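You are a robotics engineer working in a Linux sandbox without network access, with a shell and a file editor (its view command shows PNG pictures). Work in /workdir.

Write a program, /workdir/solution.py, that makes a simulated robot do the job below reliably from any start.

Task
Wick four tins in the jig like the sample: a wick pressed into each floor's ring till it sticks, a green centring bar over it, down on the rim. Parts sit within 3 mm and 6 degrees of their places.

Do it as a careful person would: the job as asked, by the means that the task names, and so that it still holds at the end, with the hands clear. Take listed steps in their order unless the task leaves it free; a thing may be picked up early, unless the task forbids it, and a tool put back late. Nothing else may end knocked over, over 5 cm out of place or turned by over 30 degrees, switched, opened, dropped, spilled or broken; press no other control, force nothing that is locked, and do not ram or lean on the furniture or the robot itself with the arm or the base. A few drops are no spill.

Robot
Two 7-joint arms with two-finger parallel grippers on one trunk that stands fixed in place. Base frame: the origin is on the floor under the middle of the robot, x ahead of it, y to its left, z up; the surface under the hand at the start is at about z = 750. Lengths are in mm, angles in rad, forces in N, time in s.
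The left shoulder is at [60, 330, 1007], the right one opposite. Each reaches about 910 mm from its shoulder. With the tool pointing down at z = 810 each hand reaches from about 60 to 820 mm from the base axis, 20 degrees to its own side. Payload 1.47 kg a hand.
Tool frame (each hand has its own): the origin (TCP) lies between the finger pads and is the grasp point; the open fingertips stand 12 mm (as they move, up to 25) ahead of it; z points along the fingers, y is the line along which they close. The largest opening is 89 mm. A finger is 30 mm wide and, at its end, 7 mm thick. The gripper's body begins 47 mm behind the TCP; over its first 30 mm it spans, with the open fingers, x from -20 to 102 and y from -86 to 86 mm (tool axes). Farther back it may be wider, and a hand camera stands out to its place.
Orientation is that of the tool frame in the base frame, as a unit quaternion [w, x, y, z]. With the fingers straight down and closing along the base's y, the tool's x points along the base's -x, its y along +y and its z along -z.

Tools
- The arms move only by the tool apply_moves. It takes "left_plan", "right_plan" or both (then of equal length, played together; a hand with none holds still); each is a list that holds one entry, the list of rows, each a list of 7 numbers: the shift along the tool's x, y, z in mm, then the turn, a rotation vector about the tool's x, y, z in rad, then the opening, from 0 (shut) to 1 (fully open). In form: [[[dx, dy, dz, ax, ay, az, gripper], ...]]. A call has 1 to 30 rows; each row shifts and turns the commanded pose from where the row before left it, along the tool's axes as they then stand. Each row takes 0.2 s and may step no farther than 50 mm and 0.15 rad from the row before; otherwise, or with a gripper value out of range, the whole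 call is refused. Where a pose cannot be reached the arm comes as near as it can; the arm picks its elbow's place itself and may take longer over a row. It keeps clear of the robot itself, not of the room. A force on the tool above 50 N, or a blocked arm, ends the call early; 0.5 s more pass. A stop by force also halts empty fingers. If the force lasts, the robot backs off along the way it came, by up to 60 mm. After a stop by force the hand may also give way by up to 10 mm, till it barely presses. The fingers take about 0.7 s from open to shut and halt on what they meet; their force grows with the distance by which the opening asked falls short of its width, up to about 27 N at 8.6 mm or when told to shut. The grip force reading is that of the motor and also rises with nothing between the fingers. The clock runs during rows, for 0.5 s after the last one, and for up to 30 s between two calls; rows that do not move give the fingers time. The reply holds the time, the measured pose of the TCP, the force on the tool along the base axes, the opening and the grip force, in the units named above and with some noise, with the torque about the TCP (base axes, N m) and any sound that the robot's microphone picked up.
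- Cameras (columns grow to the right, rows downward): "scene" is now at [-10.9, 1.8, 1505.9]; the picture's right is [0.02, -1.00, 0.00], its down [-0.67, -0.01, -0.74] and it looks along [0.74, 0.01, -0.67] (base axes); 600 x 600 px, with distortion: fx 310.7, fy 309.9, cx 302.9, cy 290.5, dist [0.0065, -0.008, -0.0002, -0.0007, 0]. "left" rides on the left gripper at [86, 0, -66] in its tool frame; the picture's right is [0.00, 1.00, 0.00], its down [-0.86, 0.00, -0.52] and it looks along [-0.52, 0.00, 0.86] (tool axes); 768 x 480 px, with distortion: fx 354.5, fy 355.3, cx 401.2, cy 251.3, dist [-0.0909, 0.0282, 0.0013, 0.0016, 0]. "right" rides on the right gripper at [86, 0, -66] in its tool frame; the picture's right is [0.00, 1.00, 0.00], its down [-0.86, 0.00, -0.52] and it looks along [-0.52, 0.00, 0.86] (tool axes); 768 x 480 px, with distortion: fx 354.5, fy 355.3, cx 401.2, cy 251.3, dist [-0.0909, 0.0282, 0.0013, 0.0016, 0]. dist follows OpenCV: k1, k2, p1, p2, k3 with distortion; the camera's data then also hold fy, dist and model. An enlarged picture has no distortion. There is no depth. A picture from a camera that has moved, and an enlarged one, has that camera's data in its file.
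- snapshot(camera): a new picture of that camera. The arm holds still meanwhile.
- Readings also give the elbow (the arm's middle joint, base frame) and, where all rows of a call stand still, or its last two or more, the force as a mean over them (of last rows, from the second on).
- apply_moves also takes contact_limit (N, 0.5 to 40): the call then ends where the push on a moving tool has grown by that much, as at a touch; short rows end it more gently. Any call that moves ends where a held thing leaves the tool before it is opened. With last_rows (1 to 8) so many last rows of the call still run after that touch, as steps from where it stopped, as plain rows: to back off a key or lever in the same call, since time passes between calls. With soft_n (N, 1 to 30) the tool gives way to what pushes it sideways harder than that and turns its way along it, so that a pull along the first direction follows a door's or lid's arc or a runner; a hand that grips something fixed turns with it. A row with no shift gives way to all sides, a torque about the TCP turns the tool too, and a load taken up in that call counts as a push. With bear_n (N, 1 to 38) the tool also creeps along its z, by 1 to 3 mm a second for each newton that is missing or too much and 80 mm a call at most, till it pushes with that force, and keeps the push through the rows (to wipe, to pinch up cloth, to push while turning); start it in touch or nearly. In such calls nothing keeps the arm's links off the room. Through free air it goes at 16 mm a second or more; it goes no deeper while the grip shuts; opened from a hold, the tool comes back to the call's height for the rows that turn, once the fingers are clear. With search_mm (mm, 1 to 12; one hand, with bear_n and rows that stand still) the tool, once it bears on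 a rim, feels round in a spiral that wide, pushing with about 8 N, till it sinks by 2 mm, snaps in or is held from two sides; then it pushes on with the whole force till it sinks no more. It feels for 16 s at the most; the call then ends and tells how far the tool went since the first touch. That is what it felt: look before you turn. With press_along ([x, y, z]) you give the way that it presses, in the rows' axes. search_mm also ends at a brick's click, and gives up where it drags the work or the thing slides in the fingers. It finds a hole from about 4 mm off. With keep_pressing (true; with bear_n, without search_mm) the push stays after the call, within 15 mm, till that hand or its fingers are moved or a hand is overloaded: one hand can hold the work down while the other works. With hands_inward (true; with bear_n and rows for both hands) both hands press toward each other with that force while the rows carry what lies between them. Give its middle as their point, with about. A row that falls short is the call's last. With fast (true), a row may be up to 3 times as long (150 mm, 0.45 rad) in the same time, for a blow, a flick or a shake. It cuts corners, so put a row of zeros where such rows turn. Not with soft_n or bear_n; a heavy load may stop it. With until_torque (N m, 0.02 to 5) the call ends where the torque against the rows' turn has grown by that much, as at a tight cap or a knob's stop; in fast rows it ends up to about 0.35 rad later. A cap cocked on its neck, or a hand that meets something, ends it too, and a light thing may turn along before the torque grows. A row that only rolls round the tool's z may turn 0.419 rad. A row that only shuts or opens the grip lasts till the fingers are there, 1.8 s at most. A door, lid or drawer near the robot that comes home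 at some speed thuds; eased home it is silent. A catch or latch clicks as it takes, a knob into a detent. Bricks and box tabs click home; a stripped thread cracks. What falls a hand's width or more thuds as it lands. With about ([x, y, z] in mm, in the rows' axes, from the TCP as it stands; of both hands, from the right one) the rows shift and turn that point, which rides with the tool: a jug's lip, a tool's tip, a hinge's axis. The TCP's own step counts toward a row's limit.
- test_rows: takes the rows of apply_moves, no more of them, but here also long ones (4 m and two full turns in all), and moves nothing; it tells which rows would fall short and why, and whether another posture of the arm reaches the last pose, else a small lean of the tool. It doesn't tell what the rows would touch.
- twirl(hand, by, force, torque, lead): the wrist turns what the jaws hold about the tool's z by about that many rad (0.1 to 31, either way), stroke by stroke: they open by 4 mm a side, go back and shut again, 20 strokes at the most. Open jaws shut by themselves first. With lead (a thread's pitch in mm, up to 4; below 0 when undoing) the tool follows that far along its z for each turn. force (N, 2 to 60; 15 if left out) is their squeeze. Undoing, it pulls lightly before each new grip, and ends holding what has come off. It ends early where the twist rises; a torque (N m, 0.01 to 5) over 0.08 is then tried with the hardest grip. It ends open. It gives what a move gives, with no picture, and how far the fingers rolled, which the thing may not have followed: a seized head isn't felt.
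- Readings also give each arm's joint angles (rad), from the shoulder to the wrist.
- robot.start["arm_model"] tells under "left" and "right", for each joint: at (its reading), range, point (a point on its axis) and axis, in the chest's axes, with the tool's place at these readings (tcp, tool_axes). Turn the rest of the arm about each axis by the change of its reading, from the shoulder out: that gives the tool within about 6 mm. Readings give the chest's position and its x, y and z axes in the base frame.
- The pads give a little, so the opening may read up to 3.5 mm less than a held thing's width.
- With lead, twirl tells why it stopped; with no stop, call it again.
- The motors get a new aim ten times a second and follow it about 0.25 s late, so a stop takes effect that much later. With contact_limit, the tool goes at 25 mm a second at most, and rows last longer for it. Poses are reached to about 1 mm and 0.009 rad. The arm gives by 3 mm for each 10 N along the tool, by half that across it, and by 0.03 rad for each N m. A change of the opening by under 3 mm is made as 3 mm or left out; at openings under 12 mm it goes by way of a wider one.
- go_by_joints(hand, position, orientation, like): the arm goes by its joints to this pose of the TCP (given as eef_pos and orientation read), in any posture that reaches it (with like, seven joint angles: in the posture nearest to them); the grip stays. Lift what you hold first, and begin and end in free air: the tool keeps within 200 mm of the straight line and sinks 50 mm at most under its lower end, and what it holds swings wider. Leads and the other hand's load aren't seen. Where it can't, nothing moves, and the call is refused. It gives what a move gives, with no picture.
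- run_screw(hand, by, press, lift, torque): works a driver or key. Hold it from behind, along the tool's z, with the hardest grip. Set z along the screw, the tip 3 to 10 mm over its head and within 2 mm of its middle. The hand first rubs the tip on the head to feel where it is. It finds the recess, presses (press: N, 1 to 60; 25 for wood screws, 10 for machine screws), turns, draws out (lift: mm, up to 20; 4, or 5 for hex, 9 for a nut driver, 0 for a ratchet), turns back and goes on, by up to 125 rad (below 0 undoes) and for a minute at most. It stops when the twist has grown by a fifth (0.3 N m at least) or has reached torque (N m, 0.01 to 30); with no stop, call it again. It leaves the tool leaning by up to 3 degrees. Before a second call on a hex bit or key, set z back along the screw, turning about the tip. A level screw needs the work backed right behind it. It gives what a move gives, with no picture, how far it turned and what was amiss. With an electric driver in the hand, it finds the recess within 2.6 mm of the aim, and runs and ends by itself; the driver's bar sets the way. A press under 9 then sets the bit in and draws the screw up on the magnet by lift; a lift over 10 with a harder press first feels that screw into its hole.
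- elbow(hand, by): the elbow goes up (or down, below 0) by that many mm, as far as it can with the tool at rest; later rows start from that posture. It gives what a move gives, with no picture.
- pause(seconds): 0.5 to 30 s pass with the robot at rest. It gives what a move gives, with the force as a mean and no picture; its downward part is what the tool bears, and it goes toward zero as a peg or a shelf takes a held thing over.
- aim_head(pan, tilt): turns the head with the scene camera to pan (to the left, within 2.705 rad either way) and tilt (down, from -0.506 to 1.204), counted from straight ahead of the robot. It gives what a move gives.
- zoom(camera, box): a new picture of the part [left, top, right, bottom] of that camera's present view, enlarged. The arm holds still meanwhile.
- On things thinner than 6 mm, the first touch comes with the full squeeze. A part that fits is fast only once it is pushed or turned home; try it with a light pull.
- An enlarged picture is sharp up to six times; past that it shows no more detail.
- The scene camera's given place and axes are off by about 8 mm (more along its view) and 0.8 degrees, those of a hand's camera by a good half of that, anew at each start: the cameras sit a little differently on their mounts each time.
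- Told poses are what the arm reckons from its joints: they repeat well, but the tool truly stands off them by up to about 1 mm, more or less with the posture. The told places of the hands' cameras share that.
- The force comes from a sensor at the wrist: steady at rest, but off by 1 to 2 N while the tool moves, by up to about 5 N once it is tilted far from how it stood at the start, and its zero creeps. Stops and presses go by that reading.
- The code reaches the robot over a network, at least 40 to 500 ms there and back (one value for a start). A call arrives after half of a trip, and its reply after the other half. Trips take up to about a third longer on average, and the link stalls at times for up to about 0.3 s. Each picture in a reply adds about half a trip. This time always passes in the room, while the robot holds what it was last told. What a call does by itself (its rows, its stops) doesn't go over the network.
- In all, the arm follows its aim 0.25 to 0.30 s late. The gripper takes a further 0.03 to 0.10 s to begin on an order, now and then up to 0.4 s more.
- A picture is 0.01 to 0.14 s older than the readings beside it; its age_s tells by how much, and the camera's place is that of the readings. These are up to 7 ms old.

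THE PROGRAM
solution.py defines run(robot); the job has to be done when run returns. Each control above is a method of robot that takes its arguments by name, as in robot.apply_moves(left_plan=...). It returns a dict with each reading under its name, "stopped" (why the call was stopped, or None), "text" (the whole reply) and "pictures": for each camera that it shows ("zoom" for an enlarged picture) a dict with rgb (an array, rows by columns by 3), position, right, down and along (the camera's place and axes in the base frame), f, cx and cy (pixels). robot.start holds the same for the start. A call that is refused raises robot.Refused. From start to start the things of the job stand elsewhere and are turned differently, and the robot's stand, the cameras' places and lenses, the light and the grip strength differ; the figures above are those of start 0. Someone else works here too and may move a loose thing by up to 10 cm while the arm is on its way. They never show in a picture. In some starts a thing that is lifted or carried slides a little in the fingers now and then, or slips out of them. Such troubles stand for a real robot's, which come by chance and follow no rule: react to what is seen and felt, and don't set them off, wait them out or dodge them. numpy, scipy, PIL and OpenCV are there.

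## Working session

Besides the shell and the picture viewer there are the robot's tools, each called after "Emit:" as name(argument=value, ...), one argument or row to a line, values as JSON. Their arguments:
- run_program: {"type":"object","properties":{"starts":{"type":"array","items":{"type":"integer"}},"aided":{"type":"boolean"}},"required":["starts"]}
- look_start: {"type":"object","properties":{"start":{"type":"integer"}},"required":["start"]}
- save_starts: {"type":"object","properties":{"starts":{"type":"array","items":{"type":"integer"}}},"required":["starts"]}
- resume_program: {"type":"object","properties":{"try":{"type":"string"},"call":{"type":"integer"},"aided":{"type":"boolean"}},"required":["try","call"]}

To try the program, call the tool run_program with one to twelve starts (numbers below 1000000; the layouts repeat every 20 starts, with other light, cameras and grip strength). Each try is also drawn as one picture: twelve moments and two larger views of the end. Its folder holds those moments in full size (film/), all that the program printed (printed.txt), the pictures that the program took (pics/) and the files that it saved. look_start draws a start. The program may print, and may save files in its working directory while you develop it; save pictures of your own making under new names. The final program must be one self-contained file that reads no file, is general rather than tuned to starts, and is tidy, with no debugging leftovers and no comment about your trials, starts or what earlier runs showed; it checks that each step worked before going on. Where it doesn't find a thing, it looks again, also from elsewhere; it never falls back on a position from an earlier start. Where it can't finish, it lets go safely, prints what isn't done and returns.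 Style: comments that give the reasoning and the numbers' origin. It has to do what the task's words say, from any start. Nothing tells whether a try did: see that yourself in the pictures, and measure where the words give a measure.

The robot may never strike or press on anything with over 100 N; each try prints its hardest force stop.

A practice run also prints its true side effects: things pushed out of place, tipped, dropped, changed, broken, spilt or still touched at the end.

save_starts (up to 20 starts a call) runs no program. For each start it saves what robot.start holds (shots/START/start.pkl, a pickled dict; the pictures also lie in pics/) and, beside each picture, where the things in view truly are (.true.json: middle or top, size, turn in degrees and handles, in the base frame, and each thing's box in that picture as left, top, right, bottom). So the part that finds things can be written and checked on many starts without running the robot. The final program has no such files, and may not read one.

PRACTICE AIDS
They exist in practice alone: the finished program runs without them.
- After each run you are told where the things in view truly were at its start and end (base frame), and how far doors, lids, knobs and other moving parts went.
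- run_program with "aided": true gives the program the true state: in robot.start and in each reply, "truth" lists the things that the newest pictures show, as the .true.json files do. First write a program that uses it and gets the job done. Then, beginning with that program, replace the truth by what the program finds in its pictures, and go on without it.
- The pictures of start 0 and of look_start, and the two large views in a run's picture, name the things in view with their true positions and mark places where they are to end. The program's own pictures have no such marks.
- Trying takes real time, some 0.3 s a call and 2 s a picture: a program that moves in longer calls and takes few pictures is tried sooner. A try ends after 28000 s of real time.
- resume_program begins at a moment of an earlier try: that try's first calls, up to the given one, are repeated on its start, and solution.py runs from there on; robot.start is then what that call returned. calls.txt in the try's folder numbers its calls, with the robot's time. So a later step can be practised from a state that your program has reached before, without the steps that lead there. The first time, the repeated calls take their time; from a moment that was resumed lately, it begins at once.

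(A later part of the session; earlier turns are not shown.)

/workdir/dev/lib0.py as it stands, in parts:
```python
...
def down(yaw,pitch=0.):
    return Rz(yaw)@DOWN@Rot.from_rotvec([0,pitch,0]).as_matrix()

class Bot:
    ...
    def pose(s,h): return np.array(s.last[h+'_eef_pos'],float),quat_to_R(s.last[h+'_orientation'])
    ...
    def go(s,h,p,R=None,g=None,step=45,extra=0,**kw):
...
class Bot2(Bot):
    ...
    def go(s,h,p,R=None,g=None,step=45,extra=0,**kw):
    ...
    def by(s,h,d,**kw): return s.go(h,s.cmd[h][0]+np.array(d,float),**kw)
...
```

Emit:
resume_program(
  try="005_start19",
  call=15,
  aided=true,
)

```text
start 19: the program ran to its end; ended at 95 s after 39 calls; force stops 0; side effects: tin wick1 is still touched; picture: runs/009_start19/film.png
truly, at the start (base frame, mm): wicking jig middle [515.0, 140.0, 761.0], turned -90.0 degrees; candle tin middle [331.0, 216.0, 771.0], turned -157.0 degrees; tabbed wick middle [523.0, -27.0, 796.0], turned -89.0 degrees; centring bar middle [369.0, 104.0, 758.0], turned 113.0 degrees; candle tin middle [489.0, 405.0, 771.0], turned -144.0 degrees; tabbed wick middle [524.0, -65.0, 796.0], turned -89.0 degrees; centring bar middle [365.0, -165.0, 758.0], turned 75.0 degrees; candle tin middle [482.0, 306.0, 771.0], turned -73.0 degrees; tabbed wick middle [524.0, -103.0, 796.0], turned -89.0 degrees; centring bar middle [427.0, -119.0, 758.0], turned 73.0 degrees; candle tin middle [393.0, 401.0, 771.0], turned 89.0 degrees; tabbed wick middle [525.0, -141.0, 796.0], turned -89.0 degrees; centring bar middle [404.0, -32.0, 758.0], turned 156.0 degrees; wick plate middle [521.0, -84.0, 754.0], turned -89.0 degrees; sample board middle [735.0, 157.0, 793.0], turned -94.0 degrees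; metal sheet middle [729.0, -138.0, 751.0], turned -93.0 degrees
truly, at the end (base frame, mm): wicking jig middle [515.0, 140.0, 761.0], turned -90.0 degrees; candle tin middle [468.0, 186.0, 783.0], turned -157.0 degrees; tabbed wick middle [470.0, 185.0, 803.0], turned -88.0 degrees; centring bar middle [369.0, 104.0, 758.0], turned 113.0 degrees; candle tin middle [489.0, 405.0, 771.0], turned -144.0 degrees; tabbed wick middle [524.0, -65.0, 796.0], turned -89.0 degrees; centring bar middle [365.0, -165.0, 758.0], turned 75.0 degrees; candle tin middle [482.0, 306.0, 771.0], turned -73.0 degrees; tabbed wick middle [524.0, -103.0, 796.0], turned -89.0 degrees; centring bar middle [427.0, -119.0, 758.0], turned 73.0 degrees; candle tin middle [393.0, 401.0, 771.0], turned 89.0 degrees; tabbed wick middle [525.0, -141.0, 796.0], turned -89.0 degrees; centring bar middle [404.0, -32.0, 758.0], turned 156.0 degrees; sample board middle [735.0, 157.0, 793.0], turned -94.0 degrees; wick plate middle [521.0, -84.0, 754.0], turned -89.0 degrees; spray head middle [825.0, 206.0, 801.0], turned -50.0 degrees
truly, parts that move: spray button slides from 0 (shut) to 4 (open) mm: -0 at the start, -0 to -0 on the way, -0 at the end
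9.0 []
    {'name': 'candle tin', 'centre': [468.0, 186.0, 783.0], 'size': [58.0, 58.0, 42.0], 'yaw': -157.0, 'tilt': 0, 'foot_top_z': [762.0, 804.0]}
    {'name': 'tabbed wick', 'centre': [469.0, 185.0, 807.0], 'size': [15.0, 15.0, 76.0], 'yaw': -89.0, 'tilt': 1, 'foot_top_z': [769.0, 845.0]}
=== depth 11
go left [467.5 187.3 812. ] -> [469.5 185.8 810.5] F [-0.7, 0.4, 2.4] open 2.3 24.3 stop None t 80.3 []
go left [464.4 188.4 801. ] -> [469.7 185.6 810.4] F [-4.8, 2.7, 23.3] open 2.3 24.2 stop None t 88.1 []
t: 88.1
left_eef_pos: [469.7, 185.6, 810.4]
left_orientation: [0.0, 1.0, 0.001, 0.004]
left_force: [-4.8, 2.7, 23.3]
left_mean force: [-4.82, 2.62, 23.39]
left_torque: [0.11, 0.15, 0.0]
left_opening: 2.3
left_gripper_force: 24.2
left_joint angles: [0.112, 0.148, 0.227, 2.374, -0.061, 0.616, 0.386]
left_elbow: [152.0, 307.8, 1289.0]
right_eef_pos: [350.0, -399.3, 1000.3]
right_orientation: [0.001, 0.001, 1.0, 0.0]
right_force: [0.0, 0.0, 0.2]
right_mean force: [0.07, 0.05, 0.2]
right_torque: [-0.01, 0.0, 0.0]
right_opening: 88.8
right_gripper_force: 0.1
right_joint angles: [0.972, -1.061, -0.817, 2.436, -0.689, 1.587, -2.66]
right_elbow: [-42.9, -548.0, 1181.0]
left joints allow a turn about the tool's z of: [4.189, -2.793]
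chest position: [-0.3, -0.1, 1007.0]
chest axes: [[1.0, 0.0, 0.0005], [0.0, 1.0, 0.0001], [-0.0005, -0.0001, 1.0]]
head pan, tilt: [0.122, 0.883]
    {'name': 'candle tin', 'centre': [468.0, 186.0, 783.0], 'size': [58.0, 58.0, 42.0], 'yaw': -157.0, 'tilt': 0, 'foot_top_z': [762.0, 804.0]}
    {'name': 'tabbed wick', 'centre': [470.0, 185.0, 803.0], 'size': [15.0, 15.0, 76.0], 'yaw': -88.0, 'tilt': 1, 'foot_top_z': [764.0, 841.0]}
go left [467.5 187.3 811.5] -> [470.2 185.2 810.2] F [-1.2, 1.6, 4.1] open 2.3 24.2 stop None t 91.6 []
go left [467.5 187.3 818. ] -> [469.7 185.1 810.5] F [-0.7, 0.5, 0.5] open 2.3 24.0 stop stopped in row 12 (left hand): the force on the tool changed by as much as was asked; the commanded pose now lies on the row's line, as far along as the tool got t 94.5 ["stopped in row 12 (left hand): the force on the tool changed by as much as was asked; the commanded pose now lies on the row's line, as far along as the tool got"]
    {'name': 'candle tin', 'centre': [468.0, 186.0, 783.0], 'size': [58.0, 58.0, 42.0], 'yaw': -157.0, 'tilt': 0, 'foot_top_z': [762.0, 804.0]}
    {'name': 'tabbed wick', 'centre': [470.0, 185.0, 803.0], 'size': [15.0, 15.0, 76.0], 'yaw': -88.0, 'tilt': 2, 'foot_top_z': [765.0, 841.0]}
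```

```bash
cd /workdir/runs/009*; cut -c1-200 printed.txt | grep -v -E "^(right_|chest|head|left_(joint|elbow|open|grip)|left joints|t:)"
```

```text
go left [523.3 -27.  900. ] -> [524.1 -26.7 898.8] F [0.0, 0.5, 0.2] open 13.5 0.1 stop None t 21.1 []
go left [523.3 -27.  805. ] -> [523.1 -27.  804.4] F [-0.1, 0.1, 0.3] open 13.5 0.0 stop None t 22.5 []
go left [523.3 -27.  805. ] -> [523.2 -26.7 804.6] F [-0.4, 0.7, 0.0] open 2.3 24.5 stop None t 23.5 []
go left [523.3 -27.  880. ] -> [522.2 -26.3 880. ] F [-0.2, -0.1, 0.0] open 2.3 24.8 stop None t 24.5 []
go left [467.5 187.3 880. ] -> [467.1 187.8 879.9] F [-0.3, -0.4, 0.4] open 2.3 24.9 stop None t 26.1 []
go left [467.5 187.3 816. ] -> [467.6 187.7 815.7] F [-0.1, 0.1, 0.5] open 2.3 24.7 stop None t 27.1 []
    {'name': 'candle tin', 'centre': [468.0, 187.0, 783.0], 'size': [58.0, 58.0, 42.0], 'yaw': -158.0, 'tilt': 0, 'foot_top_z': [762.0, 804.0]}
    {'name': 'tabbed wick', 'centre': [468.0, 187.0, 807.0], 'size': [15.0, 15.0, 76.0], 'yaw': -89.0, 'tilt': 0, 'foot_top_z': [769.0, 845.0]}
=== depth 2
go left [467.5 187.3 812. ] -> [467.6 187.8 811.7] F [0.1, 0.1, -0.1] open 2.3 24.5 stop None t 28.3 []
go left [466.9 187.5 810. ] -> [467.  187.8 811.3] F [1.0, 0.4, 2.9] open 2.3 24.2 stop None t 31.9 []
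left_eef_pos: [467.0, 187.8, 811.3]
left_orientation: [0.001, 1.0, 0.001, 0.001]
left_force: [1.0, 0.4, 2.9]
left_mean force: [0.82, 0.41, 2.61]
left_torque: [-0.02, -0.04, 0.0]
    {'name': 'candle tin', 'centre': [468.0, 187.0, 783.0], 'size': [58.0, 58.0, 42.0], 'yaw': -158.0, 'tilt': 0, 'foot_top_z': [762.0, 804.0]}
    {'name': 'tabbed wick', 'centre': [467.0, 187.0, 803.0], 'size': [15.0, 15.0, 76.0], 'yaw': -89.0, 'tilt': 0, 'foot_top_z': [765.0, 841.0]}
go left [467.5 187.3 811.5] -> [466.8 187.8 811.3] F [-0.4, -0.1, 0.5] open 2.3 23.8 stop None t 33.4 []
go left [467.5 187.3 818. ] -> [466.9 187.6 814. ] F [0.0, 0.0, -0.2] open 2.3 24.0 stop stopped in row 14 (left hand): the force on the tool changed by as much as was asked; the commanded pose now li
    {'name': 'candle tin', 'centre': [468.0, 187.0, 786.0], 'size': [58.0, 58.0, 42.0], 'yaw': -158.0, 'tilt': 0, 'foot_top_z': [765.0, 807.0]}
    {'name': 'tabbed wick', 'centre': [467.0, 187.0, 806.0], 'size': [15.0, 15.0, 76.0], 'yaw': -89.0, 'tilt': 0, 'foot_top_z': [768.0, 844.0]}
=== depth 4
go left [467.5 187.3 812. ] -> [467.3 187.3 811.6] F [-0.3, 0.3, 0.2] open 2.3 24.7 stop None t 37.6 []
go left [466.4 187.7 808. ] -> [467.3 187.5 810.9] F [-1.2, 1.3, 6.5] open 2.3 24.6 stop None t 42.0 []
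left_eef_pos: [467.3, 187.5, 810.9]
left_orientation: [0.0, 1.0, 0.001, 0.001]
left_force: [-1.2, 1.3, 6.5]
left_mean force: [-1.04, 1.19, 6.47]
left_torque: [-0.02, -0.04, 0.0]
    {'name': 'candle tin', 'centre': [468.0, 187.0, 783.0], 'size': [58.0, 58.0, 42.0], 'yaw': -158.0, 'tilt': 0, 'foot_top_z': [762.0, 804.0]}
    {'name': 'tabbed wick', 'centre': [468.0, 187.0, 803.0], 'size': [15.0, 15.0, 76.0], 'yaw': -89.0, 'tilt': 0, 'foot_top_z': [765.0, 841.0]}
go left [467.5 187.3 811.5] -> [467.3 187.5 811. ] F [-0.1, 0.3, 0.4] open 2.3 24.7 stop None t 43.9 []
go left [467.5 187.3 818. ] -> [467.5 187.5 816.8] F [-0.2, -0.1, 0.2] open 2.3 24.4 stop None t 49.7 []
    {'name': 'candle tin', 'centre': [468.0, 187.0, 789.0], 'size': [58.0, 58.0, 42.0], 'yaw': -158.0, 'tilt': 0, 'foot_top_z': [768.0, 810.0]}
    {'name': 'tabbed wick', 'centre': [468.0, 187.0, 809.0], 'size': [15.0, 15.0, 76.0], 'yaw': -89.0, 'tilt': 0, 'foot_top_z': [771.0, 847.0]}
=== depth 6
go left [467.5 187.3 812. ] -> [467.7 187.4 811.1] F [-0.6, 0.0, 0.5] open 2.3 24.5 stop None t 51.0 []
go left [465.8 187.9 806. ] -> [467.8 187.2 811. ] F [-5.2, 2.2, 14.9] open 2.3 24.1 stop None t 56.2 []
left_eef_pos: [467.8, 187.2, 811.0]
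left_orientation: [0.0, 1.0, 0.001, 0.0]
left_force: [-5.2, 2.2, 14.9]
left_mean force: [-5.27, 2.38, 14.93]
left_torque: [0.12, 0.14, 0.0]
    {'name': 'candle tin', 'centre': [468.0, 187.0, 783.0], 'size': [58.0, 58.0, 42.0], 'yaw': -158.0, 'tilt': 0, 'foot_top_z': [762.0, 804.0]}
    {'name': 'tabbed wick', 'centre': [468.0, 187.0, 803.0], 'size': [15.0, 15.0, 76.0], 'yaw': -89.0, 'tilt': 0, 'foot_top_z': [765.0, 841.0]}
go left [467.5 187.3 811.5] -> [467.9 187.1 811. ] F [-1.9, 1.9, 3.3] open 2.3 24.8 stop None t 58.5 []
go left [467.5 187.3 818. ] -> [467.9 186.7 814.2] F [0.1, 0.1, 0.2] open 2.3 24.3 stop stopped in row 22 (left hand): the force on the tool changed by as much as was asked; the commanded pose now lie
    {'name': 'candle tin', 'centre': [468.0, 187.0, 783.0], 'size': [58.0, 58.0, 42.0], 'yaw': -157.0, 'tilt': 0, 'foot_top_z': [762.0, 804.0]}
    {'name': 'tabbed wick', 'centre': [468.0, 186.0, 806.0], 'size': [15.0, 15.0, 76.0], 'yaw': -89.0, 'tilt': 0, 'foot_top_z': [768.0, 844.0]}
=== depth 8
go left [467.5 187.3 812. ] -> [468.4 186.6 811.8] F [0.1, 0.0, 0.4] open 2.3 25.1 stop None t 64.5 []
go left [465.2 188.1 804. ] -> [468.  186.3 811.3] F [-4.9, 1.4, 16.5] open 2.3 24.2 stop None t 70.5 []
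left_eef_pos: [468.0, 186.3, 811.3]
left_orientation: [0.001, 1.0, 0.0, 0.001]
left_force: [-4.9, 1.4, 16.5]
left_mean force: [-4.99, 1.52, 16.79]
left_torque: [0.05, 0.17, 0.0]
    {'name': 'candle tin', 'centre': [468.0, 186.0, 783.0], 'size': [58.0, 58.0, 42.0], 'yaw': -157.0, 'tilt': 0, 'foot_top_z': [762.0, 804.0]}
    {'name': 'tabbed wick', 'centre': [469.0, 186.0, 803.0], 'size': [15.0, 15.0, 76.0], 'yaw': -89.0, 'tilt': 0, 'foot_top_z': [765.0, 841.0]}
go left [467.5 187.3 811.5] -> [468.9 185.8 810.9] F [-0.3, 0.2, 0.9] open 2.3 24.4 stop None t 73.2 []
go left [467.5 187.3 818. ] -> [469. 186. 815.] F [-0.4, -0.2, 0.0] open 2.3 24.5 stop None t 79.0 []
    {'name': 'candle tin', 'centre': [468.0, 186.0, 783.0], 'size': [58.0, 58.0, 42.0], 'yaw': -157.0, 'tilt': 0, 'foot_top_z': [762.0, 804.0]}
    {'name': 'tabbed wick', 'centre': [469.0, 185.0, 807.0], 'size': [15.0, 15.0, 76.0], 'yaw': -89.0, 'tilt': 1, 'foot_top_z': [769.0, 845.0]}
=== depth 11
go left [467.5 187.3 812. ] -> [469.5 185.8 810.5] F [-0.7, 0.4, 2.4] open 2.3 24.3 stop None t 80.3 []
go left [464.4 188.4 801. ] -> [469.7 185.6 810.4] F [-4.8, 2.7, 23.3] open 2.3 24.2 stop None t 88.1 []
left_eef_pos: [469.7, 185.6, 810.4]
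left_orientation: [0.0, 1.0, 0.001, 0.004]
left_force: [-4.8, 2.7, 23.3]
left_mean force: [-4.82, 2.62, 23.39]
left_torque: [0.11, 0.15, 0.0]
    {'name': 'candle tin', 'centre': [468.0, 186.0, 783.0], 'size': [58.0, 58.0, 42.0], 'yaw': -157.0, 'tilt': 0, 'foot_top_z': [762.0, 804.0]}
    {'name': 'tabbed wick', 'centre': [470.0, 185.0, 803.0], 'size': [15.0, 15.0, 76.0], 'yaw': -88.0, 'tilt': 1, 'foot_top_z': [764.0, 841.0]}
go left [467.5 187.3 811.5] -> [470.2 185.2 810.2] F [-1.2, 1.6, 4.1] open 2.3 24.2 stop None t 91.6 []
go left [467.5 187.3 818. ] -> [469.7 185.1 810.5] F [-0.7, 0.5, 0.5] open 2.3 24.0 stop stopped in row 12 (left hand): the force on the tool changed by as much as was asked; the commanded pose now li
    {'name': 'candle tin', 'centre': [468.0, 186.0, 783.0], 'size': [58.0, 58.0, 42.0], 'yaw': -157.0, 'tilt': 0, 'foot_top_z': [762.0, 804.0]}
    {'name': 'tabbed wick', 'centre': [470.0, 185.0, 803.0], 'size': [15.0, 15.0, 76.0], 'yaw': -88.0, 'tilt': 2, 'foot_top_z': [765.0, 841.0]}
```

```bash
cd /workdir; sed -n '19,24p' runs/009_start19/calls.txt | tr '\n' ';'; cat dev/lib0.py > solution.py; cat >> solution.py <<'EOF'

def run(robot):
    b=Bot2(robot); L='left'; b.grip[L]=0
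    P=np.array([467.5,187.3])
    b.cmd[L]=(np.array([*P,816]),down(np.pi))
    def tr():
        r=robot.snapshot(camera=L)
        print('    ',[(t['name'][-4:],t['centre'],t['tilt'],t['foot_top_z'][0]) for t in r['truth'] if t['name'] in('candle tin','tabbed wick') and abs(t['centre'][0]-P[0])<20 and abs(t['centre'][1]-P[1])<20])
    def lift():
        b.cmd[L]=(b.pose(L)[0],b.cmd[L][1])
        b.by(L,[0,0,7],step=2); tr()
        b.cmd[L]=(b.pose(L)[0],b.cmd[L][1])
        b.go(L,[*P,813],step=2)
    b.go(L,[*P,813],step=2)
    for n in (1,1.5,2,3,4,6,8,10,12):
        print('=== n',n)
        b.by(L,[0,0,0],extra=9,bear_n=n); print(b.last['left_mean force'],b.last['left_torque']); tr()
        lift()
EOF
```

```text
19 24.5 s apply_moves;20 26.1 s apply_moves;21 27.1 s apply_moves;22 27.1 s snapshot;23 27.3 s zoom;24 28.3 s apply_moves;
```

Emit:
resume_program(
  try="009_start19",
  call=21,
  aided=true,
)

```text
start 19: the program ran to its end; ended at 83 s after 46 calls; force stops 0; side effects: none; picture: runs/010_start19/film.png
truly, at the start (base frame, mm): wicking jig middle [515.0, 140.0, 761.0], turned -90.0 degrees; candle tin middle [331.0, 216.0, 771.0], turned -157.0 degrees; tabbed wick middle [523.0, -27.0, 796.0], turned -89.0 degrees; centring bar middle [369.0, 104.0, 758.0], turned 113.0 degrees; candle tin middle [489.0, 405.0, 771.0], turned -144.0 degrees; tabbed wick middle [524.0, -65.0, 796.0], turned -89.0 degrees; centring bar middle [365.0, -165.0, 758.0], turned 75.0 degrees; candle tin middle [482.0, 306.0, 771.0], turned -73.0 degrees; tabbed wick middle [524.0, -103.0, 796.0], turned -89.0 degrees; centring bar middle [427.0, -119.0, 758.0], turned 73.0 degrees; candle tin middle [393.0, 401.0, 771.0],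 turned 89.0 degrees; tabbed wick middle [525.0, -141.0, 796.0], turned -89.0 degrees; centring bar middle [404.0, -32.0, 758.0], turned 156.0 degrees; wick plate middle [521.0, -84.0, 754.0], turned -89.0 degrees; sample board middle [735.0, 157.0, 793.0], turned -94.0 degrees; metal sheet middle [729.0, -138.0, 751.0], turned -93.0 degrees
truly, at the end (base frame, mm): wicking jig middle [515.0, 140.0, 761.0], turned -90.0 degrees; candle tin middle [468.0, 187.0, 783.0], turned -158.0 degrees; tabbed wick middle [524.0, -28.0, 796.0], turned -81.0 degrees; centring bar middle [369.0, 104.0, 758.0], turned 113.0 degrees; candle tin middle [489.0, 405.0, 771.0], turned -144.0 degrees; tabbed wick middle [524.0, -65.0, 796.0], turned -89.0 degrees; centring bar middle [365.0, -165.0, 758.0], turned 75.0 degrees; candle tin middle [482.0, 306.0, 771.0], turned -73.0 degrees; tabbed wick middle [524.0, -103.0, 796.0], turned -89.0 degrees; centring bar middle [427.0, -119.0, 758.0], turned 73.0 degrees; candle tin middle [393.0, 401.0, 771.0], turned 89.0 degrees; tabbed wick middle [525.0, -141.0, 796.0], turned -89.0 degrees; centring bar middle [404.0, -32.0, 758.0], turned 156.0 degrees; sample board middle [735.0, 157.0, 793.0], turned -94.0 degrees; wick plate middle [521.0, -84.0, 754.0], turned -89.0 degrees; spray head middle [825.0, 206.0, 801.0], turned -50.0 degrees
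truly, parts that move: spray button slides from 0 (shut) to 4 (open) mm: -0 at the start, -0 to -0 on the way, -0 at the end
8 808. ] F [0.1, 0.3, 0.3] open 0.0 23.3 stop None t 49.4 []
     [(' tin', [468.0, 187.0, 783.0], 0, 762.0)]
go left [467.5 187.3 813. ] -> [467.4 186.5 813.6] F [-0.5, 0.1, -0.3] open 0.0 22.8 stop None t 50.7 []
=== n 4
go left [467.5 187.3 813. ] -> [467.6 186.6 797. ] F [0.1, 0.0, 0.2] open 0.0 22.7 stop None t 53.3 []
[0.04, 0.02, 0.12] [0.0, 0.0, 0.01]
     [(' tin', [468.0, 187.0, 783.0], 0, 762.0)]
go left [467.6 186.6 804. ] -> [467.5 186.9 803.7] F [-0.3, 0.6, 0.0] open 0.0 22.3 stop None t 54.8 []
     [(' tin', [468.0, 187.0, 783.0], 0, 762.0)]
go left [467.5 187.3 813. ] -> [467.3 187.9 813.2] F [-0.1, -0.1, 0.2] open 0.0 23.1 stop None t 56.5 []
=== n 6
go left [467.5 187.3 813. ] -> [467.7 187.7 792.1] F [-2.6, 0.6, 7.2] open 0.0 22.1 stop None t 59.0 []
[-0.55, 0.12, 1.64] [0.05, 0.02, 0.01]
     [(' tin', [468.0, 187.0, 783.0], 0, 762.0)]
go left [467.7 187.7 799.1] -> [467.3 187.8 795.7] F [-0.2, -0.3, 0.1] open 0.0 23.2 stop None t 60.5 []
     [(' tin', [468.0, 187.0, 783.0], 0, 762.0)]
go left [467.5 187.3 813. ] -> [467.4 186.5 813. ] F [-0.1, -0.1, -0.1] open 0.0 22.8 stop None t 63.1 []
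=== n 8
go left [467.5 187.3 813. ] -> [467.6 186.6 792.2] F [-3.4, 1.1, 7.9] open 0.0 22.0 stop None t 65.6 []
[-1.52, 0.59, 3.77] [0.04, 0.01, 0.0]
     [(' tin', [469.0, 187.0, 783.0], 0, 762.0)]
go left [467.6 186.6 799.2] -> [467.1 186.8 795.7] F [-0.1, 0.0, 0.2] open 0.0 22.4 stop None t 67.2 []
     [(' tin', [468.0, 187.0, 783.0], 0, 762.0)]
go left [467.5 187.3 813. ] -> [467.6 186.9 812.6] F [-0.2, 0.0, 0.1] open 0.0 22.6 stop None t 69.7 []
=== n 10
go left [467.5 187.3 813. ] -> [468.  187.3 792.2] F [-2.6, 1.4, 9.2] open 0.0 22.1 stop None t 72.2 []
[-1.63, 0.86, 5.46] [0.06, 0.06, 0.0]
     [(' tin', [469.0, 187.0, 783.0], 0, 762.0)]
go left [468.  187.3 799.2] -> [467.4 187.5 794.2] F [0.0, 0.2, 0.4] open 0.0 22.5 stop None t 73.7 []
     [(' tin', [468.0, 187.0, 783.0], 0, 762.0)]
go left [467.5 187.3 813. ] -> [467.4 187.4 813.9] F [-0.2, 0.0, 0.2] open 0.0 22.1 stop None t 76.4 []
=== n 12
go left [467.5 187.3 813. ] -> [468.5 187.1 792.1] F [-3.4, 1.9, 11.8] open 0.0 22.0 stop None t 79.0 []
[-2.16, 1.23, 7.33] [0.05, 0.07, 0.0]
     [(' tin', [468.0, 187.0, 783.0], 0, 762.0)]
go left [468.5 187.1 799.1] -> [467.3 187.3 793.2] F [0.2, -0.1, 0.1] open 0.0 22.8 stop None t 80.5 []
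     [(' tin', [468.0, 187.0, 783.0], 0, 762.0)]
go left [467.5 187.3 813. ] -> [467.3 187.5 814.3] F [-0.4, -0.2, 0.5] open 0.0 22.8 stop None t 83.2 []
```

```bash
cd /workdir/runs/010*; cut -c1-260 printed.txt
```

```text
go left [467.5 187.3 813. ] -> [466.5 188.5 813.5] F [-0.2, 0.3, 0.2] open 0.0 22.9 stop None t 29.8 []
=== n 1
go left [467.5 187.3 813. ] -> [466.  188.3 809.6] F [-0.3, 0.0, 0.3] open 0.0 23.1 stop None t 32.4 []
[-0.22, 0.24, 0.16] [0.0, -0.05, 0.0]
     [(' tin', [468.0, 187.0, 783.0], 0, 762.0)]
go left [466.  188.3 816.6] -> [466.6 187.4 816.7] F [0.0, 0.2, 0.0] open 0.0 22.3 stop None t 34.0 []
     [(' tin', [468.0, 187.0, 783.0], 0, 762.0)]
go left [467.5 187.3 813. ] -> [467.6 188.1 813. ] F [-0.1, 0.0, 0.1] open 0.0 22.5 stop None t 35.1 []
=== n 1.5
go left [467.5 187.3 813. ] -> [467.2 188.  806.8] F [-0.3, 0.4, 0.6] open 0.0 23.2 stop None t 37.7 []
[-0.14, 0.06, 0.19] [-0.06, -0.05, 0.0]
     [(' tin', [468.0, 187.0, 783.0], 0, 762.0)]
go left [467.2 188.  813.8] -> [467.4 188.2 813.7] F [-0.2, 0.3, 0.2] open 0.0 23.2 stop None t 39.2 []
     [(' tin', [468.0, 187.0, 783.0], 0, 762.0)]
go left [467.5 187.3 813. ] -> [467.4 187.1 812.8] F [-0.2, 0.4, 0.1] open 0.0 23.0 stop None t 40.1 []
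=== n 2
go left [467.5 187.3 813. ] -> [467.4 187.1 805.2] F [-0.3, 0.4, 0.1] open 0.0 22.4 stop None t 42.7 []
[-0.21, 0.2, 0.08] [-0.07, -0.05, 0.0]
     [(' tin', [468.0, 187.0, 783.0], 0, 762.0)]
go left [467.4 187.1 812.2] -> [467.5 186.9 811.8] F [0.0, 0.3, 0.0] open 0.0 22.6 stop None t 44.4 []
     [(' tin', [468.0, 187.0, 783.0], 0, 762.0)]
go left [467.5 187.3 813. ] -> [467.2 186.9 812.7] F [0.0, 0.1, 0.3] open 0.0 22.5 stop None t 45.3 []
=== n 3
go left [467.5 187.3 813. ] -> [467.6 187.3 801.3] F [-0.5, 0.4, 0.4] open 0.0 22.4 stop None t 47.9 []
[-0.07, 0.18, 0.18] [-0.05, -0.08, 0.01]
     [(' tin', [468.0, 187.0, 783.0], 0, 762.0)]
go left [467.6 187.3 808.3] -> [467.4 187.8 808. ] F [0.1, 0.3, 0.3] open 0.0 23.3 stop None t 49.4 []
     [(' tin', [468.0, 187.0, 783.0], 0, 762.0)]
go left [467.5 187.3 813. ] -> [467.4 186.5 813.6] F [-0.5, 0.1, -0.3] open 0.0 22.8 stop None t 50.7 []
=== n 4
go left [467.5 187.3 813. ] -> [467.6 186.6 797. ] F [0.1, 0.0, 0.2] open 0.0 22.7 stop None t 53.3 []
[0.04, 0.02, 0.12] [0.0, 0.0, 0.01]
     [(' tin', [468.0, 187.0, 783.0], 0, 762.0)]
go left [467.6 186.6 804. ] -> [467.5 186.9 803.7] F [-0.3, 0.6, 0.0] open 0.0 22.3 stop None t 54.8 []
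     [(' tin', [468.0, 187.0, 783.0], 0, 762.0)]
go left [467.5 187.3 813. ] -> [467.3 187.9 813.2] F [-0.1, -0.1, 0.2] open 0.0 23.1 stop None t 56.5 []
=== n 6
go left [467.5 187.3 813. ] -> [467.7 187.7 792.1] F [-2.6, 0.6, 7.2] open 0.0 22.1 stop None t 59.0 []
[-0.55, 0.12, 1.64] [0.05, 0.02, 0.01]
     [(' tin', [468.0, 187.0, 783.0], 0, 762.0)]
go left [467.7 187.7 799.1] -> [467.3 187.8 795.7] F [-0.2, -0.3, 0.1] open 0.0 23.2 stop None t 60.5 []
     [(' tin', [468.0, 187.0, 783.0], 0, 762.0)]
go left [467.5 187.3 813. ] -> [467.4 186.5 813. ] F [-0.1, -0.1, -0.1] open 0.0 22.8 stop None t 63.1 []
=== n 8
go left [467.5 187.3 813. ] -> [467.6 186.6 792.2] F [-3.4, 1.1, 7.9] open 0.0 22.0 stop None t 65.6 []
[-1.52, 0.59, 3.77] [0.04, 0.01, 0.0]
     [(' tin', [469.0, 187.0, 783.0], 0, 762.0)]
go left [467.6 186.6 799.2] -> [467.1 186.8 795.7] F [-0.1, 0.0, 0.2] open 0.0 22.4 stop None t 67.2 []
     [(' tin', [468.0, 187.0, 783.0], 0, 762.0)]
go left [467.5 187.3 813. ] -> [467.6 186.9 812.6] F [-0.2, 0.0, 0.1] open 0.0 22.6 stop None t 69.7 []
=== n 10
go left [467.5 187.3 813. ] -> [468.  187.3 792.2] F [-2.6, 1.4, 9.2] open 0.0 22.1 stop None t 72.2 []
[-1.63, 0.86, 5.46] [0.06, 0.06, 0.0]
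     [(' tin', [469.0, 187.0, 783.0], 0, 762.0)]
go left [468.  187.3 799.2] -> [467.4 187.5 794.2] F [0.0, 0.2, 0.4] open 0.0 22.5 stop None t 73.7 []
     [(' tin', [468.0, 187.0, 783.0], 0, 762.0)]
go left [467.5 187.3 813. ] -> [467.4 187.4 813.9] F [-0.2, 0.0, 0.2] open 0.0 22.1 stop None t 76.4 []
=== n 12
go left [467.5 187.3 813. ] -> [468.5 187.1 792.1] F [-3.4, 1.9, 11.8] open 0.0 22.0 stop None t 79.0 []
[-2.16, 1.23, 7.33] [0.05, 0.07, 0.0]
     [(' tin', [468.0, 187.0, 783.0], 0, 762.0)]
go left [468.5 187.1 799.1] -> [467.3 187.3 793.2] F [0.2, -0.1, 0.1] open 0.0 22.8 stop None t 80.5 []
     [(' tin', [468.0, 187.0, 783.0], 0, 762.0)]
go left [467.5 187.3 813. ] -> [467.3 187.5 814.3] F [-0.4, -0.2, 0.5] open 0.0 22.8 stop None t 83.2 []
```

```bash
cd /workdir; sed -n '12,26p' runs/010_start19/calls.txt | tr '\n' ';'; echo; sed -n '12,26p' runs/009_start19/calls.txt | tr '\n' ';'; ls runs/010_start19/film runs/010_start19/pics | head -40
```

```text
12 14.8 s apply_moves;13 17.6 s apply_moves;14 18.6 s apply_moves;15 19.6 s apply_moves;16 21.1 s apply_moves;17 22.5 s apply_moves;18 23.5 s apply_moves;19 24.7 s apply_moves;20 27.1 s apply_moves;21 28.8 s apply_moves;22 29.8 s apply_moves;23 32.4 s apply_moves;24 32.5 s snapshot;25 34.0 s apply_moves;26 34.1 s snapshot;
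12 14.8 s apply_moves;13 17.6 s apply_moves;14 18.6 s apply_moves;15 19.6 s apply_moves;16 21.1 s apply_moves;17 22.5 s apply_moves;18 23.5 s apply_moves;19 24.5 s apply_moves;20 26.1 s apply_moves;21 27.1 s apply_moves;22 27.1 s snapshot;23 27.3 s zoom;24 28.3 s apply_moves;25 31.9 s apply_moves;26 32.0 s snapshot;runs/010_start19/film:
00_19s.png
01_25s.png
02_30s.png
03_35s.png
04_43s.png
05_48s.png
06_53s.png
07_59s.png
08_66s.png
09_72s.png
10_79s.png
11_83s.png

runs/010_start19/pics:
032_left.json
032_left.png
034_left.json
034_left.png
038_left.json
038_left.png
040_left.json
040_left.png
044_left.json
044_left.png
046_left.json
046_left.png
050_left.json
050_left.png
052_left.json
052_left.png
056_left.json
056_left.png
058_left.json
058_left.png
062_left.json
062_left.png
064_left.json
064_left.png
068_left.json
```

View /workdir/runs/010_start19/film.png

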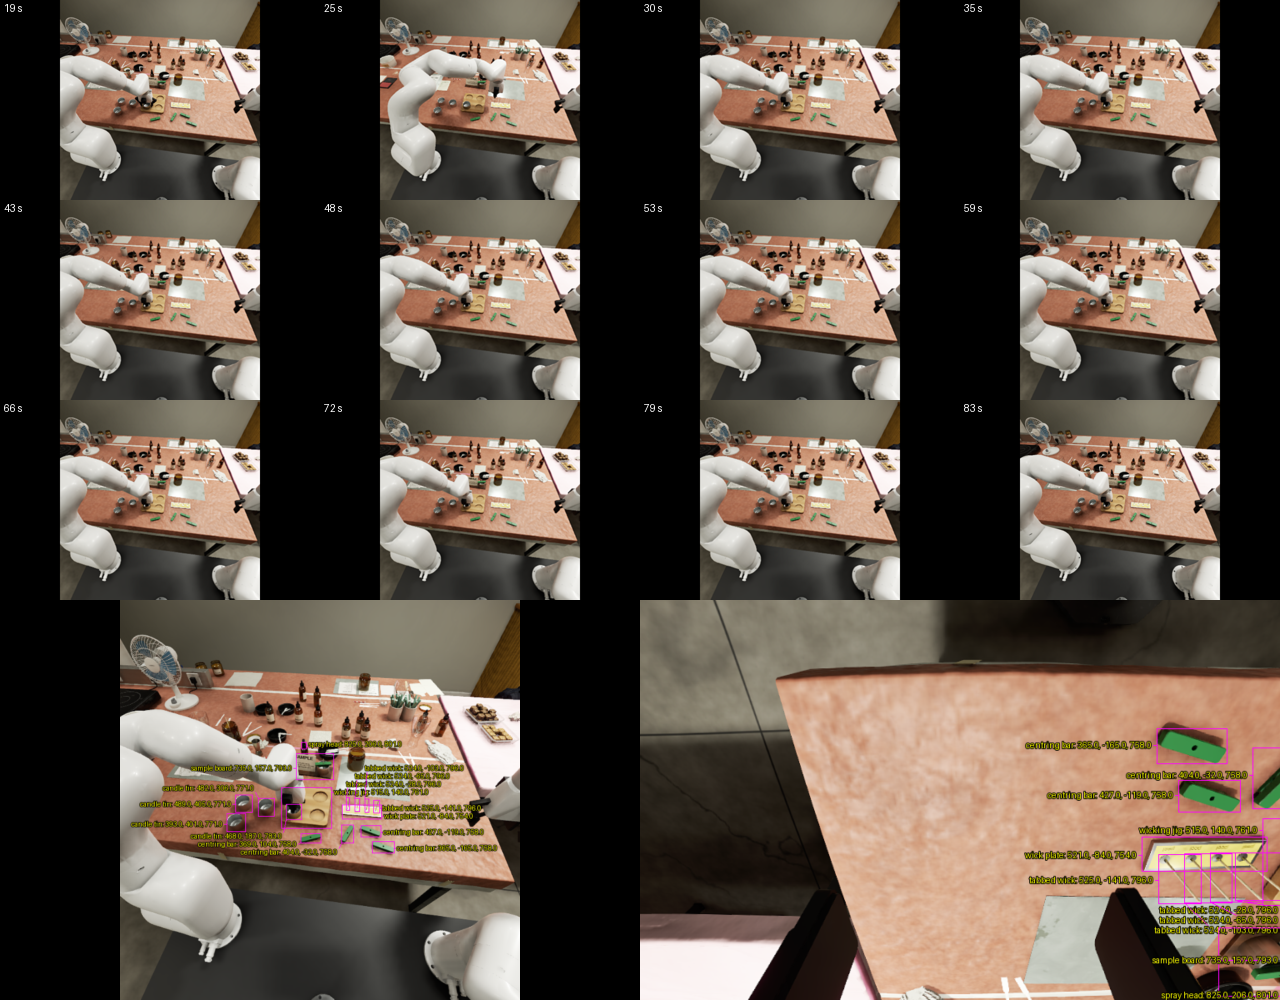

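```bash
cd /workdir; cat dev/lib0.py > solution.py; cat >> solution.py <<'EOF'

def run(robot):
    b=Bot2(robot); L='left'; b.grip[L]=.85
    P=np.array([467.5,187.3]); W=np.array([523.3,-27.])
    b.cmd[L]=(np.array([467.5,187.5,880]),down(np.pi))
    b.go(L,[*W,900],g=.15)
    b.go(L,[*W,805],extra=1)
    b.by(L,[0,0,0],g=0)
    b.go(L,[*W,880])
    if b.last['left_opening']<1: return
    b.go(L,[*P,880])
    b.go(L,[*P,816])
    def tr():
        r=robot.snapshot(camera=L)
        print('    ',[(t['name'][-4:],t['centre'],t['tilt'],t['foot_top_z'][0]) for t in r['truth'] if t['name'] in('candle tin','tabbed wick') and abs(t['centre'][0]-P[0])<20 and abs(t['centre'][1]-P[1])<20])
    def lift():
        b.cmd[L]=(b.pose(L)[0],b.cmd[L][1])
        b.by(L,[0,0,7],step=2); tr()
        b.cmd[L]=(b.pose(L)[0],b.cmd[L][1])
        b.go(L,[*P,813],step=2)
    b.go(L,[*P,813],step=2)
    for n in (1,1.5,2,3,4,6,8,10,12,4,4):
        print('=== n',n)
        b.by(L,[0,0,0],extra=9,bear_n=n); print(b.last['left_mean force'],b.last['left_torque']); tr()
        lift()
EOF
```

```text
(no output)
```

Emit:
resume_program(
  try="005_start19",
  call=15,
  aided=true,
)

```text
start 19: the program ran to its end; ended at 85 s after 62 calls; force stops 0; side effects: tin wick1 is still touched; picture: runs/011_start19/film.png
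truly, at the start (base frame, mm): wicking jig middle [515.0, 140.0, 761.0], turned -90.0 degrees; candle tin middle [331.0, 216.0, 771.0], turned -157.0 degrees; tabbed wick middle [523.0, -27.0, 796.0], turned -89.0 degrees; centring bar middle [369.0, 104.0, 758.0], turned 113.0 degrees; candle tin middle [489.0, 405.0, 771.0], turned -144.0 degrees; tabbed wick middle [524.0, -65.0, 796.0], turned -89.0 degrees; centring bar middle [365.0, -165.0, 758.0], turned 75.0 degrees; candle tin middle [482.0, 306.0, 771.0], turned -73.0 degrees; tabbed wick middle [524.0, -103.0, 796.0], turned -89.0 degrees; centring bar middle [427.0, -119.0, 758.0], turned 73.0 degrees; candle tin middle [393.0, 401.0, 771.0], turned 89.0 degrees; tabbed wick middle [525.0, -141.0, 796.0], turned -89.0 degrees; centring bar middle [404.0, -32.0, 758.0], turned 156.0 degrees; wick plate middle [521.0, -84.0, 754.0], turned -89.0 degrees; sample board middle [735.0, 157.0, 793.0], turned -94.0 degrees; metal sheet middle [729.0, -138.0, 751.0], turned -93.0 degrees
truly, at the end (base frame, mm): wicking jig middle [515.0, 140.0, 761.0], turned -90.0 degrees; candle tin middle [467.0, 188.0, 783.0], turned -157.0 degrees; tabbed wick middle [469.0, 188.0, 805.0], turned -88.0 degrees; centring bar middle [369.0, 104.0, 758.0], turned 113.0 degrees; candle tin middle [489.0, 405.0, 771.0], turned -144.0 degrees; tabbed wick middle [524.0, -65.0, 796.0], turned -89.0 degrees; centring bar middle [365.0, -165.0, 758.0], turned 75.0 degrees; candle tin middle [482.0, 306.0, 771.0], turned -73.0 degrees; tabbed wick middle [524.0, -103.0, 796.0], turned -89.0 degrees; centring bar middle [427.0, -119.0, 758.0], turned 73.0 degrees; candle tin middle [393.0, 401.0, 771.0], turned 89.0 degrees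; tabbed wick middle [525.0, -141.0, 796.0], turned -89.0 degrees; centring bar middle [404.0, -32.0, 758.0], turned 156.0 degrees; sample board middle [735.0, 157.0, 793.0], turned -94.0 degrees; wick plate middle [521.0, -84.0, 754.0], turned -89.0 degrees; spray head middle [825.0, 206.0, 801.0], turned -50.0 degrees
truly, parts that move: spray button slides from 0 (shut) to 4 (open) mm: -0 at the start, -0 to -0 on the way, -0 at the end
186.0, 803.0], 1, 765.0)]
go left [469.2 186.7 817.6] -> [467.6 187.3 813. ] F [0.0, 0.0, -0.2] open 2.3 24.0 stop None t 64.0 []
     [(' tin', [467.0, 188.0, 783.0], 0, 762.0), ('wick', [468.0, 187.0, 805.0], 1, 767.0)]
go left [467.5 187.3 813. ] -> [467.6 187.3 813. ] F [-0.1, 0.2, -0.1] open 2.3 24.3 stop None t 64.8 []
=== n 10
go left [467.5 187.3 813. ] -> [469.2 186.9 810.3] F [-0.9, 0.5, 9.4] open 2.3 24.3 stop None t 67.4 []
[-1.38, 0.51, 8.61] [-0.03, 0.0, 0.0]
     [(' tin', [468.0, 187.0, 783.0], 0, 762.0), ('wick', [470.0, 186.0, 802.0], 1, 764.0)]
go left [469.2 186.9 817.3] -> [466.8 187.2 811.3] F [0.1, -0.4, 0.3] open 2.3 24.4 stop None t 68.9 []
     [(' tin', [467.0, 188.0, 783.0], 0, 762.0), ('wick', [467.0, 187.0, 804.0], 1, 765.0)]
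go left [467.5 187.3 813. ] -> [468.3 187.4 813.3] F [-0.1, 0.2, -0.1] open 2.3 24.5 stop None t 69.8 []
=== n 12
go left [467.5 187.3 813. ] -> [470.  186.9 810.4] F [-1.8, 0.7, 10.9] open 2.3 24.4 stop None t 72.4 []
[-2.28, 0.86, 10.55] [0.01, 0.05, 0.0]
     [(' tin', [469.0, 187.0, 783.0], 0, 762.0), ('wick', [470.0, 186.0, 803.0], 1, 765.0)]
go left [470.  186.9 817.4] -> [468.  187.7 811. ] F [-0.1, 0.2, 0.1] open 2.3 24.9 stop None t 73.9 []
     [(' tin', [467.0, 188.0, 783.0], 0, 762.0), ('wick', [469.0, 187.0, 803.0], 2, 765.0)]
go left [467.5 187.3 813. ] -> [467.2 186.6 812.5] F [-0.1, 0.3, 0.0] open 2.3 24.0 stop None t 75.0 []
=== n 4
go left [467.5 187.3 813. ] -> [468.4 186.8 809.9] F [0.9, 0.0, 2.3] open 2.3 24.9 stop None t 77.6 []
[-0.34, 0.31, 3.05] [0.06, -0.07, 0.0]
     [(' tin', [467.0, 188.0, 783.0], 0, 762.0), ('wick', [469.0, 186.0, 802.0], 2, 764.0)]
go left [468.4 186.8 816.9] -> [468.1 187.1 815.5] F [0.0, -0.1, 0.2] open 2.3 24.0 stop None t 79.1 []
     [(' tin', [467.0, 188.0, 783.0], 0, 762.0), ('wick', [469.0, 187.0, 808.0], 2, 770.0)]
go left [467.5 187.3 813. ] -> [467.1 187.  813.1] F [-0.4, 0.3, 0.2] open 2.3 24.5 stop None t 80.2 []
=== n 4
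go left [467.5 187.3 813. ] -> [467.7 186.5 810. ] F [-0.8, 0.5, 3.9] open 2.3 24.2 stop None t 82.8 []
[-0.71, 0.33, 3.05] [-0.03, 0.0, 0.0]
     [(' tin', [467.0, 188.0, 783.0], 0, 762.0), ('wick', [468.0, 186.0, 803.0], 2, 764.0)]
go left [467.7 186.5 817. ] -> [467.2 186.9 814.9] F [-0.1, 0.2, 0.2] open 2.3 24.4 stop None t 84.3 []
     [(' tin', [467.0, 188.0, 783.0], 0, 762.0), ('wick', [468.0, 186.0, 807.0], 2, 769.0)]
go left [467.5 187.3 813. ] -> [468.1 187.9 812.8] F [-0.1, 0.1, 0.2] open 2.3 24.4 stop None t 85.2 []
```

```bash
cd /workdir/runs/011*; cut -c1-260 printed.txt | grep -v "813. \] -> .* F \[.*, -\?0\.[0-9]\] "
```

```text
go left [523.3 -27.  900. ] -> [524.1 -26.7 898.8] F [0.0, 0.5, 0.2] open 13.5 0.1 stop None t 21.1 []
go left [523.3 -27.  805. ] -> [523.1 -27.  804.4] F [-0.1, 0.1, 0.3] open 13.5 0.0 stop None t 22.5 []
go left [523.3 -27.  805. ] -> [523.2 -26.7 804.6] F [-0.4, 0.7, 0.0] open 2.3 24.5 stop None t 23.5 []
go left [523.3 -27.  880. ] -> [522.2 -26.3 880. ] F [-0.2, -0.1, 0.0] open 2.3 24.8 stop None t 24.5 []
go left [467.5 187.3 880. ] -> [467.1 187.8 879.9] F [-0.3, -0.4, 0.4] open 2.3 24.9 stop None t 26.1 []
go left [467.5 187.3 816. ] -> [467.6 187.7 815.7] F [-0.1, 0.1, 0.5] open 2.3 24.7 stop None t 27.1 []
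=== n 1
go left [467.5 187.3 813. ] -> [467.3 187.9 811.2] F [-0.7, 0.5, 2.4] open 2.3 24.7 stop None t 30.7 []
[-0.35, 0.16, 0.85] [-0.02, 0.0, 0.0]
     [(' tin', [468.0, 187.0, 783.0], 0, 762.0), ('wick', [468.0, 187.0, 803.0], 0, 765.0)]
go left [467.3 187.9 818.2] -> [467.7 188.2 817.2] F [-0.2, 0.2, -0.1] open 2.3 24.5 stop None t 32.2 []
     [(' tin', [469.0, 187.0, 789.0], 0, 768.0), ('wick', [468.0, 188.0, 809.0], 0, 771.0)]
=== n 1.5
[-0.52, 0.32, 0.94] [-0.04, -0.08, 0.0]
     [(' tin', [468.0, 186.0, 783.0], 0, 762.0), ('wick', [467.0, 187.0, 803.0], 0, 765.0)]
go left [467.  187.1 818.3] -> [466.8 187.2 817.3] F [-0.4, 0.2, 0.3] open 2.3 24.6 stop None t 37.6 []
     [(' tin', [467.0, 186.0, 789.0], 0, 768.0), ('wick', [467.0, 187.0, 809.0], 0, 771.0)]
=== n 2
go left [467.5 187.3 813. ] -> [467.3 187.  811.1] F [-0.9, 0.4, 3.0] open 2.3 24.4 stop None t 41.5 []
[-0.4, 0.37, 1.91] [0.03, -0.02, 0.0]
     [(' tin', [467.0, 187.0, 783.0], 0, 762.0), ('wick', [468.0, 187.0, 803.0], 0, 765.0)]
go left [467.3 187.  818.1] -> [467.5 186.6 817.1] F [-0.2, 0.4, 0.0] open 2.3 24.4 stop None t 43.0 []
     [(' tin', [468.0, 186.0, 789.0], 0, 768.0), ('wick', [468.0, 186.0, 809.0], 0, 771.0)]
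=== n 3
go left [467.5 187.3 813. ] -> [467.9 187.1 811.1] F [-1.1, 0.4, 3.4] open 2.3 24.8 stop None t 46.9 []
[-0.88, 0.39, 2.58] [-0.01, 0.0, 0.0]
     [(' tin', [468.0, 187.0, 783.0], 0, 762.0), ('wick', [468.0, 187.0, 803.0], 0, 765.0)]
go left [467.9 187.1 818.1] -> [467.4 187.4 816.4] F [0.0, 0.1, 0.1] open 2.3 24.0 stop None t 48.4 []
     [(' tin', [468.0, 187.0, 788.0], 0, 767.0), ('wick', [468.0, 187.0, 808.0], 0, 770.0)]
=== n 4
go left [467.5 187.3 813. ] -> [468.2 187.1 811.2] F [-2.0, 1.0, 4.9] open 2.3 24.0 stop None t 52.1 []
[-1.26, 0.67, 3.49] [-0.03, 0.06, 0.0]
     [(' tin', [468.0, 187.0, 783.0], 0, 762.0), ('wick', [468.0, 187.0, 803.0], 0, 765.0)]
go left [468.2 187.1 818.2] -> [467.5 187.4 816.1] F [-0.1, 0.0, 0.3] open 2.3 24.8 stop None t 53.6 []
     [(' tin', [468.0, 187.0, 783.0], 0, 762.0), ('wick', [468.0, 187.0, 808.0], 0, 770.0)]
=== n 6
go left [467.5 187.3 813. ] -> [468.1 187.1 811.1] F [-2.4, 0.9, 4.9] open 2.3 24.4 stop None t 57.3 []
[-2.53, 0.81, 5.33] [0.0, 0.03, 0.0]
     [(' tin', [468.0, 187.0, 783.0], 0, 762.0), ('wick', [468.0, 187.0, 803.0], 0, 765.0)]
go left [468.1 187.1 818.1] -> [467.6 187.4 815.8] F [-0.1, -0.1, 0.3] open 2.3 24.1 stop None t 58.8 []
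     [(' tin', [468.0, 187.0, 783.0], 0, 762.0), ('wick', [468.0, 187.0, 807.0], 0, 769.0)]
=== n 8
go left [467.5 187.3 813. ] -> [469.2 186.7 810.6] F [-2.1, 0.1, 7.9] open 2.3 24.9 stop None t 62.5 []
[-1.56, 0.27, 7.24] [-0.03, -0.04, 0.0]
     [(' tin', [468.0, 187.0, 783.0], 0, 762.0), ('wick', [470.0, 186.0, 803.0], 1, 765.0)]
go left [469.2 186.7 817.6] -> [467.6 187.3 813. ] F [0.0, 0.0, -0.2] open 2.3 24.0 stop None t 64.0 []
     [(' tin', [467.0, 188.0, 783.0], 0, 762.0), ('wick', [468.0, 187.0, 805.0], 1, 767.0)]
=== n 10
go left [467.5 187.3 813. ] -> [469.2 186.9 810.3] F [-0.9, 0.5, 9.4] open 2.3 24.3 stop None t 67.4 []
[-1.38, 0.51, 8.61] [-0.03, 0.0, 0.0]
     [(' tin', [468.0, 187.0, 783.0], 0, 762.0), ('wick', [470.0, 186.0, 802.0], 1, 764.0)]
go left [469.2 186.9 817.3] -> [466.8 187.2 811.3] F [0.1, -0.4, 0.3] open 2.3 24.4 stop None t 68.9 []
     [(' tin', [467.0, 188.0, 783.0], 0, 762.0), ('wick', [467.0, 187.0, 804.0], 1, 765.0)]
=== n 12
go left [467.5 187.3 813. ] -> [470.  186.9 810.4] F [-1.8, 0.7, 10.9] open 2.3 24.4 stop None t 72.4 []
[-2.28, 0.86, 10.55] [0.01, 0.05, 0.0]
     [(' tin', [469.0, 187.0, 783.0], 0, 762.0), ('wick', [470.0, 186.0, 803.0], 1, 765.0)]
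go left [470.  186.9 817.4] -> [468.  187.7 811. ] F [-0.1, 0.2, 0.1] open 2.3 24.9 stop None t 73.9 []
     [(' tin', [467.0, 188.0, 783.0], 0, 762.0), ('wick', [469.0, 187.0, 803.0], 2, 765.0)]
=== n 4
go left [467.5 187.3 813. ] -> [468.4 186.8 809.9] F [0.9, 0.0, 2.3] open 2.3 24.9 stop None t 77.6 []
[-0.34, 0.31, 3.05] [0.06, -0.07, 0.0]
     [(' tin', [467.0, 188.0, 783.0], 0, 762.0), ('wick', [469.0, 186.0, 802.0], 2, 764.0)]
go left [468.4 186.8 816.9] -> [468.1 187.1 815.5] F [0.0, -0.1, 0.2] open 2.3 24.0 stop None t 79.1 []
     [(' tin', [467.0, 188.0, 783.0], 0, 762.0), ('wick', [469.0, 187.0, 808.0], 2, 770.0)]
=== n 4
go left [467.5 187.3 813. ] -> [467.7 186.5 810. ] F [-0.8, 0.5, 3.9] open 2.3 24.2 stop None t 82.8 []
[-0.71, 0.33, 3.05] [-0.03, 0.0, 0.0]
     [(' tin', [467.0, 188.0, 783.0], 0, 762.0), ('wick', [468.0, 186.0, 803.0], 2, 764.0)]
go left [467.7 186.5 817. ] -> [467.2 186.9 814.9] F [-0.1, 0.2, 0.2] open 2.3 24.4 stop None t 84.3 []
     [(' tin', [467.0, 188.0, 783.0], 0, 762.0), ('wick', [468.0, 186.0, 807.0], 2, 769.0)]
```

```bash
cd /workdir; cat >> dev/lib0.py <<'EOF'
def mk(robot,b,L,P):
    def tr():
        r=robot.snapshot(camera=L)
        th=[(t['name'][-4:],t['centre'],t['tilt'],t['foot_top_z'][0]) for t in r['truth'] if t['name'] in('candle tin','tabbed wick','centring bar') and abs(t['centre'][0]-P[0])<20 and abs(t['centre'][1]-P[1])<20]
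        print('    ',th); return th
    return tr
EOF
cat dev/lib0.py > solution.py; cat >> solution.py <<'EOF'

def run(robot):
    b=Bot2(robot); L='left'; b.grip[L]=0
    P=np.array([467.5,187.3]); tr=mk(robot,b,L,P)
    b.cmd[L]=(np.array([*P,813]),down(np.pi))
    def sync(): b.cmd[L]=(b.pose(L)[0],b.cmd[L][1])
    def stuck():
        b.go(L,[*P,817],step=2); th=tr(); b.go(L,[*P,812],step=2)
        return [t for t in th if t[0]==' tin'][0][3]>763
    def press(n):
        b.by(L,[0,0,0],extra=7,bear_n=n); print(b.last['left_mean force']); sync(); b.by(L,[0,0,4],step=2); sync()
    press(1); print('STUCK',stuck())
    for d in (1.5,2.5,3.5,4.5,5.5,7,9):
        b.go(L,[P[0]+d,P[1],812],step=1,extra=4); print('SIDE',d,b.last['left_mean force'],b.last['left_torque']); tr()
        b.go(L,[*P,812],step=2)
        s=stuck(); print('STUCK',s)
        if not s: break
    for h in (10,20,45):
        b.go(L,[*P,812+h]); b.go(L,[*P,813]); press(2); s=stuck(); print('RESTUCK',h,s)
        if s: break
EOF
```

```text
(no output)
```

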